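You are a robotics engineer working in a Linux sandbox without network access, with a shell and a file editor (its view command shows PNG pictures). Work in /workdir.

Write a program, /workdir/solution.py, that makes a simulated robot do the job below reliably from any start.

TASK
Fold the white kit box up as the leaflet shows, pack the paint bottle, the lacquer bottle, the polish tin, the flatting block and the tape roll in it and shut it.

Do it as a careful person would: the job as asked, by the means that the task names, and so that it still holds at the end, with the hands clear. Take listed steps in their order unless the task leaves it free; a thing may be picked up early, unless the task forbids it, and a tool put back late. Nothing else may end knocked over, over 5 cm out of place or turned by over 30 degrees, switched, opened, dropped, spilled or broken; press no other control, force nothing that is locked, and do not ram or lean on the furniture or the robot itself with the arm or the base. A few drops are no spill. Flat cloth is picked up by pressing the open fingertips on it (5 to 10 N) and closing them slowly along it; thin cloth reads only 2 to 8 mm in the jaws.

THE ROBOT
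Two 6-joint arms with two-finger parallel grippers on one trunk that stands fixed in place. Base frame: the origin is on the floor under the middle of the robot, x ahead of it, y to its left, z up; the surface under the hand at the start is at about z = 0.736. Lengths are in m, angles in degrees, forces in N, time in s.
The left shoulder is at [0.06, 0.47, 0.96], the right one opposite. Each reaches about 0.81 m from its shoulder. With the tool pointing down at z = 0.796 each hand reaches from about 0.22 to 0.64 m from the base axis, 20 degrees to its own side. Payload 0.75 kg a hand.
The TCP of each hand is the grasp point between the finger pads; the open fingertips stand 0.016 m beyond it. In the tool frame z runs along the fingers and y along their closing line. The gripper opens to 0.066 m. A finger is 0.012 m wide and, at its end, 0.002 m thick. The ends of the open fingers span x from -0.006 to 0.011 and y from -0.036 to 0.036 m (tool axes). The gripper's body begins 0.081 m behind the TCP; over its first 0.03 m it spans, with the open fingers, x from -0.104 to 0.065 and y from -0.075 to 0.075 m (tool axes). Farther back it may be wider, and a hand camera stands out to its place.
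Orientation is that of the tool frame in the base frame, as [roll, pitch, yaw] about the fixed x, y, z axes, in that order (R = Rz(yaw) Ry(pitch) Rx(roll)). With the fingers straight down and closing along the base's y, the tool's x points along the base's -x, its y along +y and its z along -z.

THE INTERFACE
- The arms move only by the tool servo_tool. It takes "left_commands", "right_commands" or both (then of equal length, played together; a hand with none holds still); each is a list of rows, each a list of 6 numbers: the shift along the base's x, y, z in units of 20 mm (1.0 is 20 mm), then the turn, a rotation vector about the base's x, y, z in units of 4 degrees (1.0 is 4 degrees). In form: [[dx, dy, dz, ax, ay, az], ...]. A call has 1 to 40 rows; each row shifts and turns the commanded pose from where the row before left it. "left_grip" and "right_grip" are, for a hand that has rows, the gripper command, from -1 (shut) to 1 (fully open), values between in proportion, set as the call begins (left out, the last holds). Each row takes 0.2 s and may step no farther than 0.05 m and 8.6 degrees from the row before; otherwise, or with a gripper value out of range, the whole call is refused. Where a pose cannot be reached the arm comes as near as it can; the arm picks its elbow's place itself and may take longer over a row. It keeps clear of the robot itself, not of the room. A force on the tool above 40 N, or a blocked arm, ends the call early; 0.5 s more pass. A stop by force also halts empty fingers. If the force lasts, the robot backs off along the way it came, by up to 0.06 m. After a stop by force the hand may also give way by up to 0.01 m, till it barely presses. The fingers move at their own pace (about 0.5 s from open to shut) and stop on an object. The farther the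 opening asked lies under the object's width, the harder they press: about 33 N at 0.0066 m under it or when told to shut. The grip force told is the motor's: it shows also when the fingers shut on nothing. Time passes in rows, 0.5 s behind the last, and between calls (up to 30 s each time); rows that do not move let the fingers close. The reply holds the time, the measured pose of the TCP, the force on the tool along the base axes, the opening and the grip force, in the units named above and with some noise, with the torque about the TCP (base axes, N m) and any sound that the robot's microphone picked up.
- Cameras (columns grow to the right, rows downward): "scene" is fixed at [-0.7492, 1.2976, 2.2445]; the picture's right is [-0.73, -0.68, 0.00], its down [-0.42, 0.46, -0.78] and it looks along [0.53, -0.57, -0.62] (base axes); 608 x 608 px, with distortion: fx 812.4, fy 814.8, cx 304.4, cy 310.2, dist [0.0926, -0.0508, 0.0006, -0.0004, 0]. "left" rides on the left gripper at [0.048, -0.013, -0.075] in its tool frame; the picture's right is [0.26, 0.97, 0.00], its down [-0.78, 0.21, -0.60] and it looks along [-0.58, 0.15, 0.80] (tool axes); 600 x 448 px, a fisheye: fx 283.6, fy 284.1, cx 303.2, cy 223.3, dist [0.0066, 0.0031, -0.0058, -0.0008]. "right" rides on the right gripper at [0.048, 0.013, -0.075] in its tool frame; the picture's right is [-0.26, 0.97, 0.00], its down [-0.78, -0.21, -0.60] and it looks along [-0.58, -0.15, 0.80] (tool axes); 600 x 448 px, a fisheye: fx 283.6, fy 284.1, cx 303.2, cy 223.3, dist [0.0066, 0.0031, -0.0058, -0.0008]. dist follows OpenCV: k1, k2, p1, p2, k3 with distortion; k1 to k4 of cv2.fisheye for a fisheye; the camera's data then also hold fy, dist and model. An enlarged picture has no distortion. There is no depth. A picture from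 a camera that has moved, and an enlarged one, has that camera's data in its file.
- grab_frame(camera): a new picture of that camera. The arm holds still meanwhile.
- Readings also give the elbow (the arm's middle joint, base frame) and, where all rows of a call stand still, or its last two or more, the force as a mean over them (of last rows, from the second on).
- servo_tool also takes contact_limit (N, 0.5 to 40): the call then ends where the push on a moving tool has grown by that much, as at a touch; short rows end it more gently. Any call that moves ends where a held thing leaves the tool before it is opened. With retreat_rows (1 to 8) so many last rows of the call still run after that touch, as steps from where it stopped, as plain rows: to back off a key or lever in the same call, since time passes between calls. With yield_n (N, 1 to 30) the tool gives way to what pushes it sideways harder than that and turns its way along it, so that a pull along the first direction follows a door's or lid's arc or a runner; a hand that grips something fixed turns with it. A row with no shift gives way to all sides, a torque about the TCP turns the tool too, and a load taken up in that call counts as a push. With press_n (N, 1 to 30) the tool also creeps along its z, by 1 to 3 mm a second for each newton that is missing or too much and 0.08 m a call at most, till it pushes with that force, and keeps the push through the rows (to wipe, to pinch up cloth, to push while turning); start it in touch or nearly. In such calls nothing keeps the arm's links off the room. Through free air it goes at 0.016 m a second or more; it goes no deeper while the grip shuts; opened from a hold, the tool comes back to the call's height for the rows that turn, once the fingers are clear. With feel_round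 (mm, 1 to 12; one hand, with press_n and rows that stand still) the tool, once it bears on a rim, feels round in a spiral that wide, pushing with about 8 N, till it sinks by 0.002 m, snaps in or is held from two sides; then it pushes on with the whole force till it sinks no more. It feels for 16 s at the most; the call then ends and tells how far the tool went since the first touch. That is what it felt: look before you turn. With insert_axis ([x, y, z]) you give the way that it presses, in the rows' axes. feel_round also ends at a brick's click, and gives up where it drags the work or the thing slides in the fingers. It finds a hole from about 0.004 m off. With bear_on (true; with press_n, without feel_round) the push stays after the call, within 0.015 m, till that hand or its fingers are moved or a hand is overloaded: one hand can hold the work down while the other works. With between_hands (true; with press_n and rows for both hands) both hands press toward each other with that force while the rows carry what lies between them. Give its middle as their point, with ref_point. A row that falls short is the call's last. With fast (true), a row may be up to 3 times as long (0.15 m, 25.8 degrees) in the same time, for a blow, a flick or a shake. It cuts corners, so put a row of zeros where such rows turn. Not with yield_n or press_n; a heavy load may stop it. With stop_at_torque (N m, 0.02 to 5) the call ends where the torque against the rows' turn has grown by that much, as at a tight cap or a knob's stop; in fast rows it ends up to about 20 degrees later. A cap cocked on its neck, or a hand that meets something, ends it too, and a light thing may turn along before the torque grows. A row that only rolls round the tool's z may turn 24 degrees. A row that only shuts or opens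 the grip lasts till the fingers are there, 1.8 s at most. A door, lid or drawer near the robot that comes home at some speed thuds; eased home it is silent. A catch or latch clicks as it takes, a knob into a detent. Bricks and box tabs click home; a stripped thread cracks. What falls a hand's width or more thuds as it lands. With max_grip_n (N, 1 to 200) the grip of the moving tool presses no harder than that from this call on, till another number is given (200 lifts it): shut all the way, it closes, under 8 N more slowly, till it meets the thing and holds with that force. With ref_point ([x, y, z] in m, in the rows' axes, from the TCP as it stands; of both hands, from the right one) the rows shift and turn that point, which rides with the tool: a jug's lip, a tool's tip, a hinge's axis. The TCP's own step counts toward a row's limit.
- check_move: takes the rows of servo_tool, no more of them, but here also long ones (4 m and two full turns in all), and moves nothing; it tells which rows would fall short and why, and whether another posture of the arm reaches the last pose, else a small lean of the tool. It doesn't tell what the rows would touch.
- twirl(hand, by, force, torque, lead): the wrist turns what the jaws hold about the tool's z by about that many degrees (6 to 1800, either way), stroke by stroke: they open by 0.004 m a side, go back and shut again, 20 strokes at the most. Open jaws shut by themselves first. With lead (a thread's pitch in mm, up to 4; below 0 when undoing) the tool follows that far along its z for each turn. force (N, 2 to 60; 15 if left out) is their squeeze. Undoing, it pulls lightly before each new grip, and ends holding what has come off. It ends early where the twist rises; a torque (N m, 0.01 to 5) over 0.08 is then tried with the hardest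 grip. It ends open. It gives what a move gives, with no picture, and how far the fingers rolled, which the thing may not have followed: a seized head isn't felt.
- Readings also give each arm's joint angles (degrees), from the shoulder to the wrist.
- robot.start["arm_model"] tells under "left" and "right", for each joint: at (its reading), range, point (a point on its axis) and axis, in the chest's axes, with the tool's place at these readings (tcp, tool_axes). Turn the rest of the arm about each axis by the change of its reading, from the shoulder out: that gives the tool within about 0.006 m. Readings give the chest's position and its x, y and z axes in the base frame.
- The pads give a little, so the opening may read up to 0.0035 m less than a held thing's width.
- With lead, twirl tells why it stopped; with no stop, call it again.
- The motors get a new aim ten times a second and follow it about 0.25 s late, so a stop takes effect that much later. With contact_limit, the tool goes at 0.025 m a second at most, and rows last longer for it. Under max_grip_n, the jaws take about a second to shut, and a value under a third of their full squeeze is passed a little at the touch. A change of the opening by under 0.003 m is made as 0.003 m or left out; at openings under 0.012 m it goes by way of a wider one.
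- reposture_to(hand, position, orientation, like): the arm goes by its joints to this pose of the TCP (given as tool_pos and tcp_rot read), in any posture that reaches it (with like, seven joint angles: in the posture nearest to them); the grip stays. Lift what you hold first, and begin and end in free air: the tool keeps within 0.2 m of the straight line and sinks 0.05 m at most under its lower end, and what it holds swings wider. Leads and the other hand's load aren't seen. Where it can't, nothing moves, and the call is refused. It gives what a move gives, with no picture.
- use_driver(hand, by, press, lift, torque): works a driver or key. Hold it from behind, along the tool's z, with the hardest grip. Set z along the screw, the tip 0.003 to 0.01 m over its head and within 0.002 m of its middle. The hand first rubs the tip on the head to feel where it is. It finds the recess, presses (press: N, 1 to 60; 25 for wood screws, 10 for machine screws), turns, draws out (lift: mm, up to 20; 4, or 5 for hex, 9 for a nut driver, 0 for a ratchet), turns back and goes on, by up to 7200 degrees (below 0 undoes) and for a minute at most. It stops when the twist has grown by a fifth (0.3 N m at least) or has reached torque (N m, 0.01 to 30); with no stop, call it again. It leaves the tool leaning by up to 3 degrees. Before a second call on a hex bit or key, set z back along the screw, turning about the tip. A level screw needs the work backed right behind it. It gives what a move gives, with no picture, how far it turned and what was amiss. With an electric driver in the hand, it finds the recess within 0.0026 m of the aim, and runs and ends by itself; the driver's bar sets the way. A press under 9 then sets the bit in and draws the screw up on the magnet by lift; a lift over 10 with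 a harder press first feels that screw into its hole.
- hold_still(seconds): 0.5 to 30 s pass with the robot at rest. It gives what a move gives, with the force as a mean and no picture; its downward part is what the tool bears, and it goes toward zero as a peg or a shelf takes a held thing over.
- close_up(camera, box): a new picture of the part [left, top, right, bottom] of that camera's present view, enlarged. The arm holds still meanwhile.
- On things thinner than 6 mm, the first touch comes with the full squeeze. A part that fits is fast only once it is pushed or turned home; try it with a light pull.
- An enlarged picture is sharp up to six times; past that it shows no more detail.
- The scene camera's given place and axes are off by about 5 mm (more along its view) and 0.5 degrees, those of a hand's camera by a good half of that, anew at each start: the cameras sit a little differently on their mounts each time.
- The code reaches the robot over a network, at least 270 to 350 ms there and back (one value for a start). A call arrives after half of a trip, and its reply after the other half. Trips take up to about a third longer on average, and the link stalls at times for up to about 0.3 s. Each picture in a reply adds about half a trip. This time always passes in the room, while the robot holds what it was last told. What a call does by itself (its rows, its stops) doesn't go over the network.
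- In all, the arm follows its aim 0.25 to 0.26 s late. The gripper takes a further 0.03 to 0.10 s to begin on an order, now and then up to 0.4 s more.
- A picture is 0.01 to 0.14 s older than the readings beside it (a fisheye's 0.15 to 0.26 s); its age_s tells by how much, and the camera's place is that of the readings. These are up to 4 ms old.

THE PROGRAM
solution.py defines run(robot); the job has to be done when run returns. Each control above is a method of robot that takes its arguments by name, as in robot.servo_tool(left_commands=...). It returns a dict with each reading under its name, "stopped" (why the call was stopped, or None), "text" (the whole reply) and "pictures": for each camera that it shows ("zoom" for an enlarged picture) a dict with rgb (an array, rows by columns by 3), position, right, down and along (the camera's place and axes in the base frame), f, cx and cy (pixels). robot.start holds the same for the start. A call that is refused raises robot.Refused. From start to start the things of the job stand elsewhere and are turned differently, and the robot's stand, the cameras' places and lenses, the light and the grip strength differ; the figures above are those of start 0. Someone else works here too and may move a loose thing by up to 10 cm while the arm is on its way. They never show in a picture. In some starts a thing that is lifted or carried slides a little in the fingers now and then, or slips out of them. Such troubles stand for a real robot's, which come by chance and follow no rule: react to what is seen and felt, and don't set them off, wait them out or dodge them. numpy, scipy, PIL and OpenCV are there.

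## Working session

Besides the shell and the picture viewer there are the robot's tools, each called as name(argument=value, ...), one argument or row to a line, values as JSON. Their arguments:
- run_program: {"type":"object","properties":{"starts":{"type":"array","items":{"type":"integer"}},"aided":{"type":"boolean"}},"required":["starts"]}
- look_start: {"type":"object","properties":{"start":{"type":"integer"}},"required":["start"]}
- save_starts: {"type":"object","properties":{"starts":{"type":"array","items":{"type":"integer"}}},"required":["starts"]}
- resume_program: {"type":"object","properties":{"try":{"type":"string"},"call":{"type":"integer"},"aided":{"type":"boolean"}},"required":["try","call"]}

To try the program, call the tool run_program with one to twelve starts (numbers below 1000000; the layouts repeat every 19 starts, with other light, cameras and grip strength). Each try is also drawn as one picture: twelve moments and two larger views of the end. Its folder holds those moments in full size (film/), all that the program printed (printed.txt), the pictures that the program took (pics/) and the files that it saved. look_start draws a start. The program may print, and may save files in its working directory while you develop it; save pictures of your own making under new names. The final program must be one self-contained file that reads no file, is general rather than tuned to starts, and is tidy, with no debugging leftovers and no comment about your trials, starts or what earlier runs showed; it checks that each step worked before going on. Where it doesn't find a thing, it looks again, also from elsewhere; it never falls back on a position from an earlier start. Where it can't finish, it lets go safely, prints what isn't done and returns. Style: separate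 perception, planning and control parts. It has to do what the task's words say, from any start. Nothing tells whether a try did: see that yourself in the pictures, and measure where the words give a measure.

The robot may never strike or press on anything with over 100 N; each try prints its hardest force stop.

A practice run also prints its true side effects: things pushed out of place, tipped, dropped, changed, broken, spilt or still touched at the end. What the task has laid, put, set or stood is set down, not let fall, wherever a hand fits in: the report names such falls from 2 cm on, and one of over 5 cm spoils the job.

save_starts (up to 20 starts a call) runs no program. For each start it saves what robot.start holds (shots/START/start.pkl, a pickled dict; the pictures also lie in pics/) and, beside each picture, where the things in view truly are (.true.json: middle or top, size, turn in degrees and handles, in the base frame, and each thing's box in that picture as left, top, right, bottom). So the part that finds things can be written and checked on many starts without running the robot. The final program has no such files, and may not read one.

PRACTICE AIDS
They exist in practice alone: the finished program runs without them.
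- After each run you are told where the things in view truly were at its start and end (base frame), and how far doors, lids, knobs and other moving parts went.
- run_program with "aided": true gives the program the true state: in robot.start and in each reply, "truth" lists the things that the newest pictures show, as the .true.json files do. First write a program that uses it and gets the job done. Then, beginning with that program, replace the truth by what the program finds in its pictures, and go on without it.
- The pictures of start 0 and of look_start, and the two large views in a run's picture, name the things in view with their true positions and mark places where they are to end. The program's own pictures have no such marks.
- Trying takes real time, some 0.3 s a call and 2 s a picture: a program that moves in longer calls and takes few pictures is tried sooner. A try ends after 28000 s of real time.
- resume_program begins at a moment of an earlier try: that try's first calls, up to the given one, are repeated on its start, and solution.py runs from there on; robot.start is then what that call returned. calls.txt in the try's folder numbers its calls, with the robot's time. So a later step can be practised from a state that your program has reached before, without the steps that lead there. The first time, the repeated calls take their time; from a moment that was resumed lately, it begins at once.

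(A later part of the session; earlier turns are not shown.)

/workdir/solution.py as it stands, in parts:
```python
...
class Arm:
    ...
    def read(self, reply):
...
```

View /tmp/packed.png

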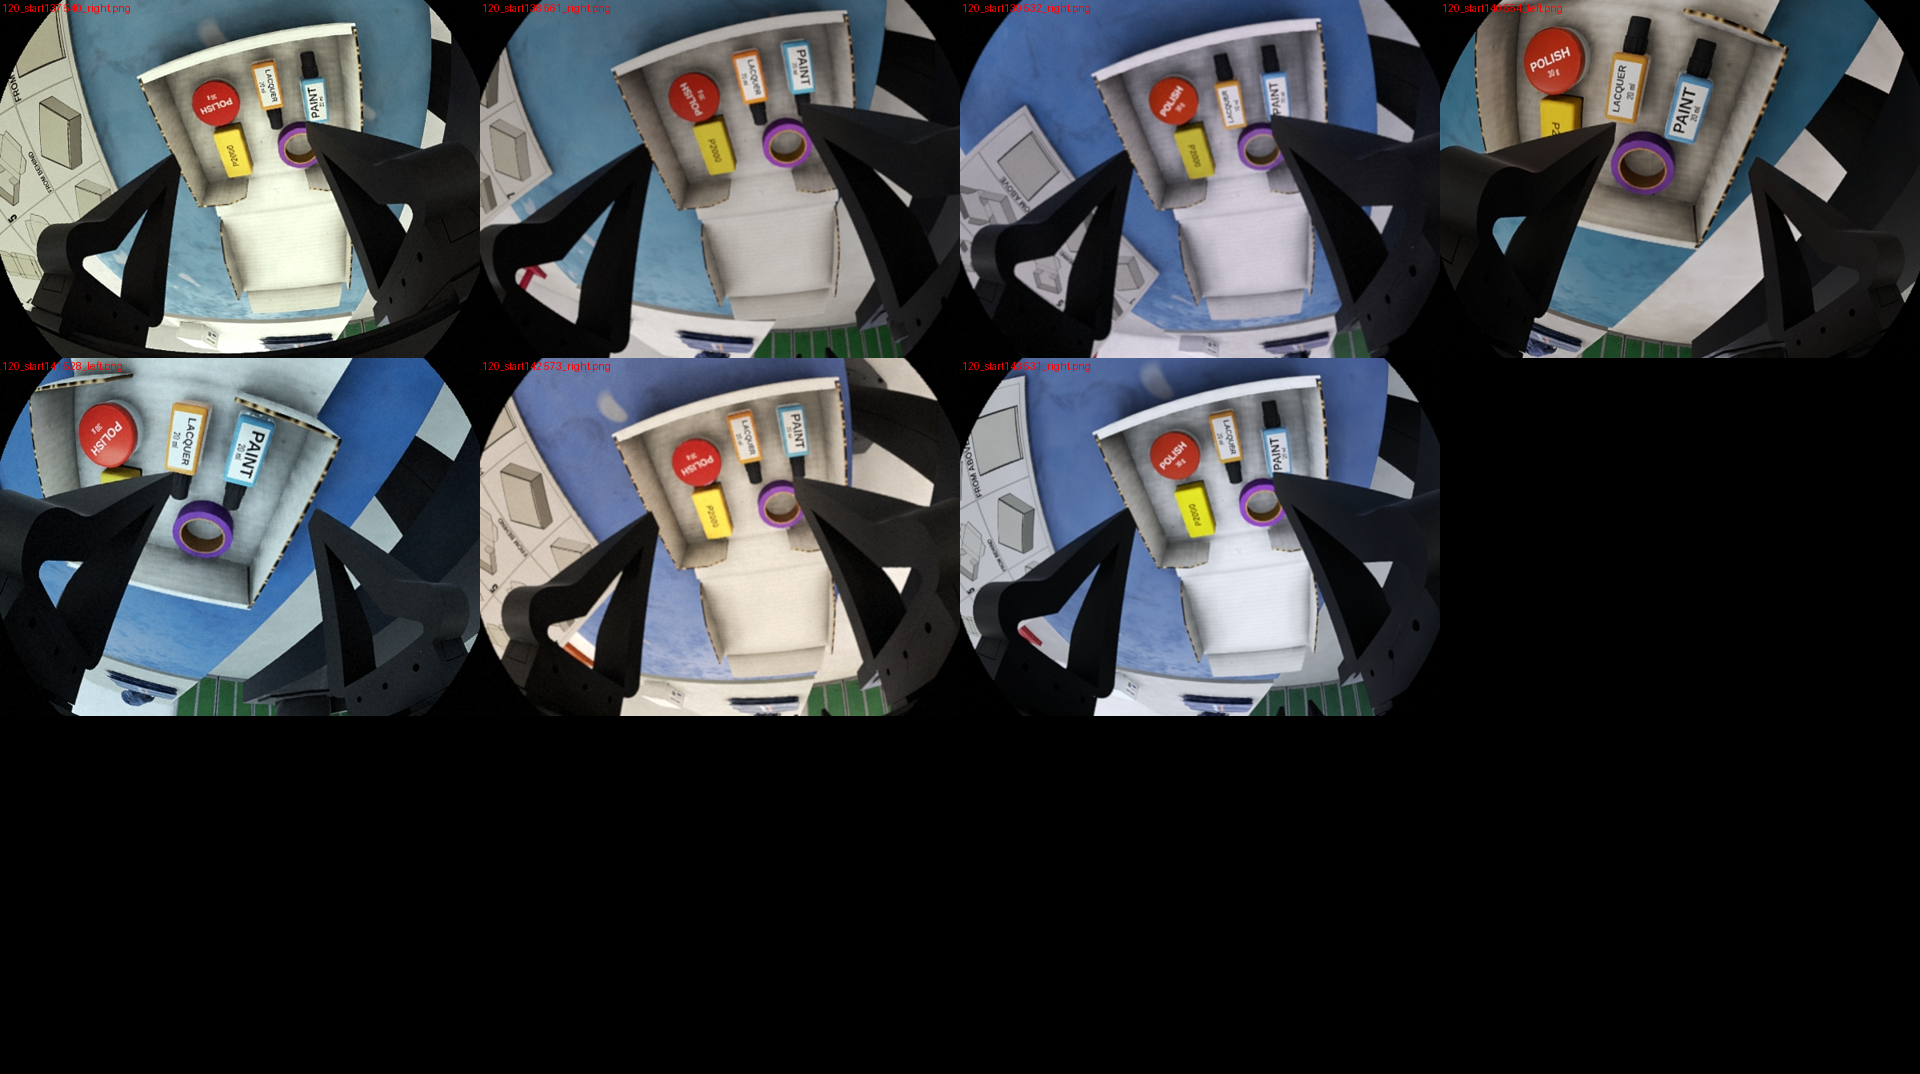

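View /tmp/shut.png

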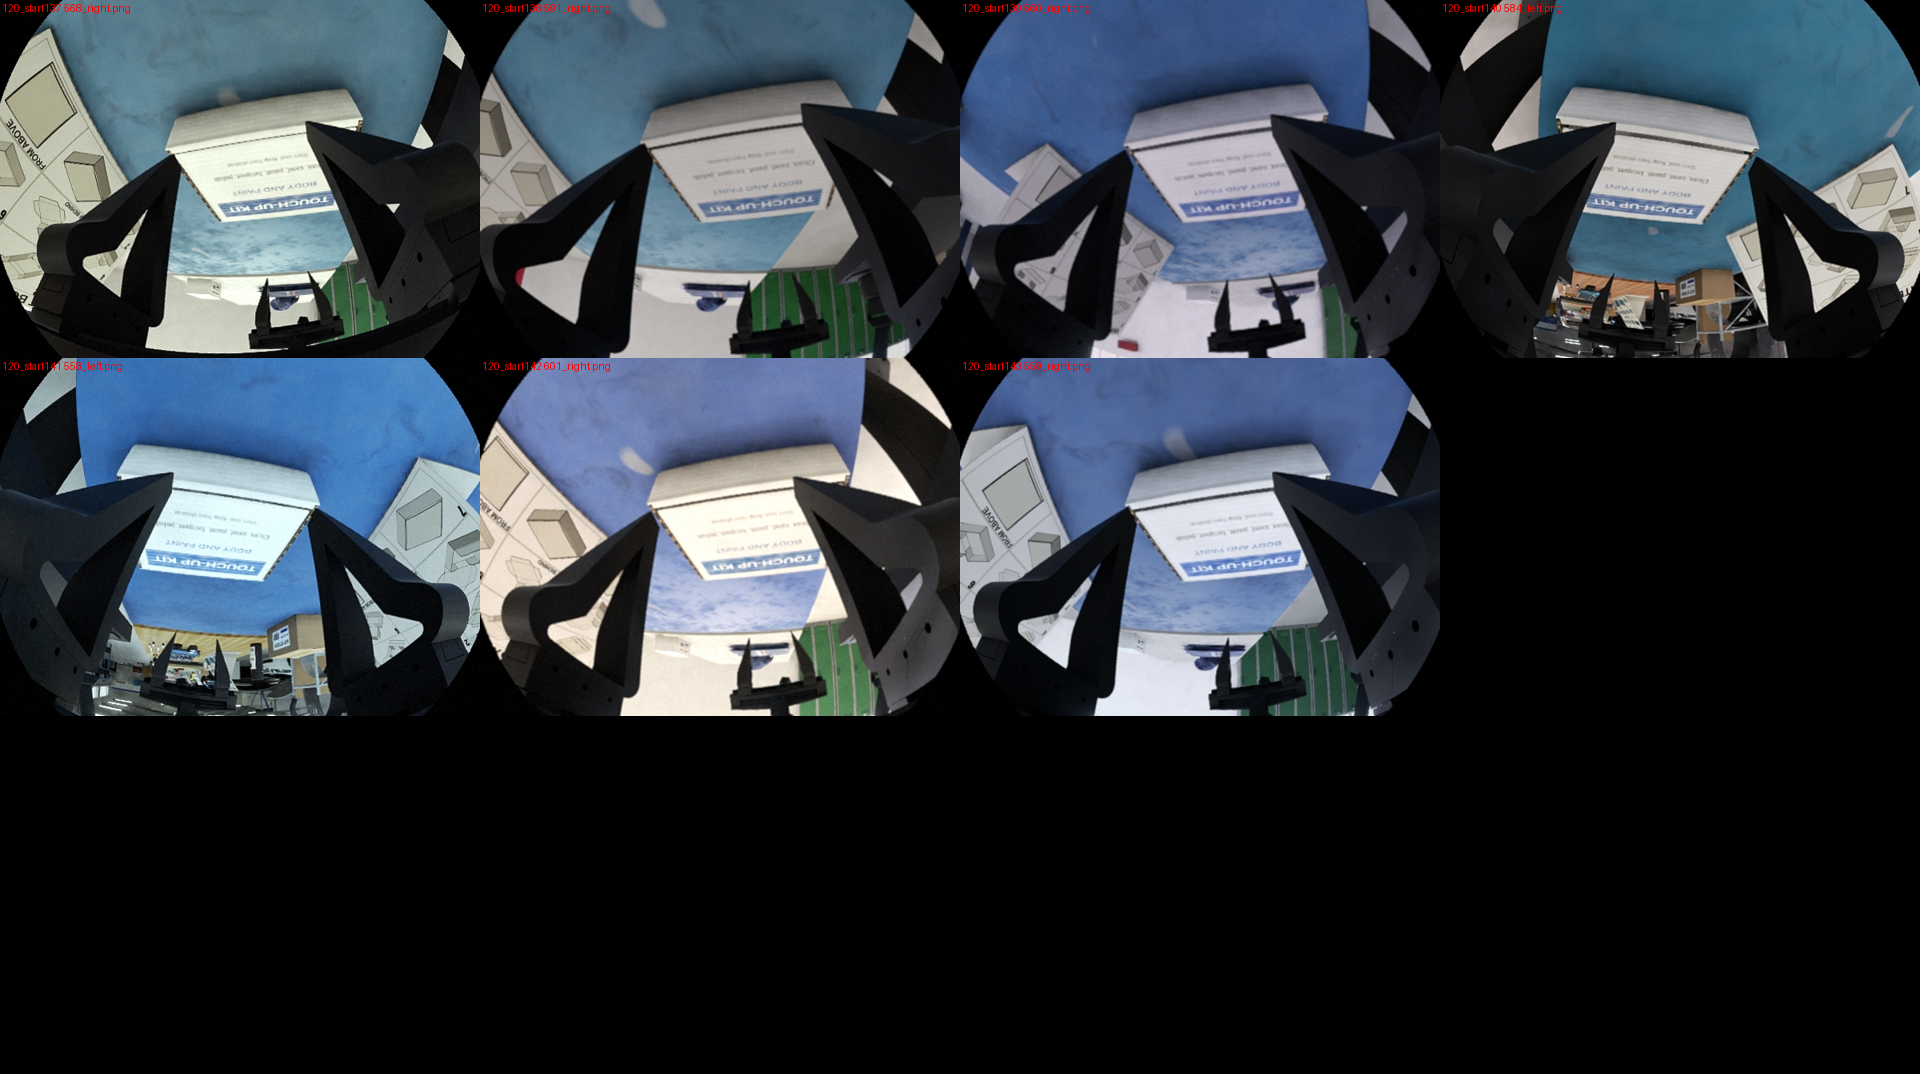

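View /workdir/runs/120_start142/film.png

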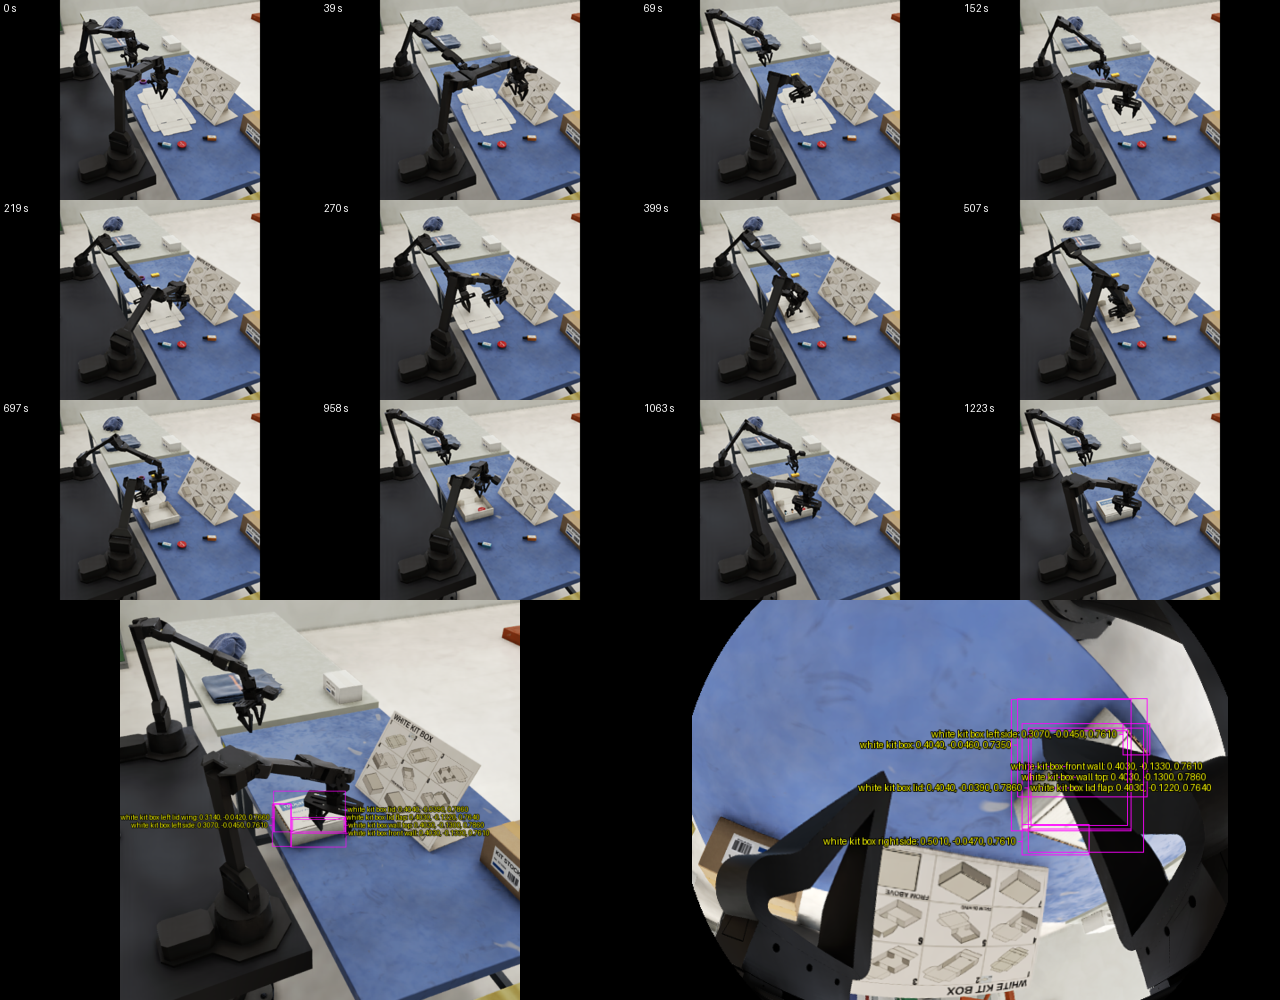

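```bash
cd /workdir && md5sum solution.py old/final_119.py && python3 -c "import ast;ast.parse(open('solution.py').read());print('parses')" && wc -l solution.py && grep -nE "open\(|np\.load|imread|pickle|truth" solution.py | head
```

```text
7a43dd1ddcb41522e02a635da5407d0c  solution.py
7a43dd1ddcb41522e02a635da5407d0c  old/final_119.py
parses
1999 solution.py
1269:    """What is known of one arm: readings, the last command, and how both differ from the truth."""
```

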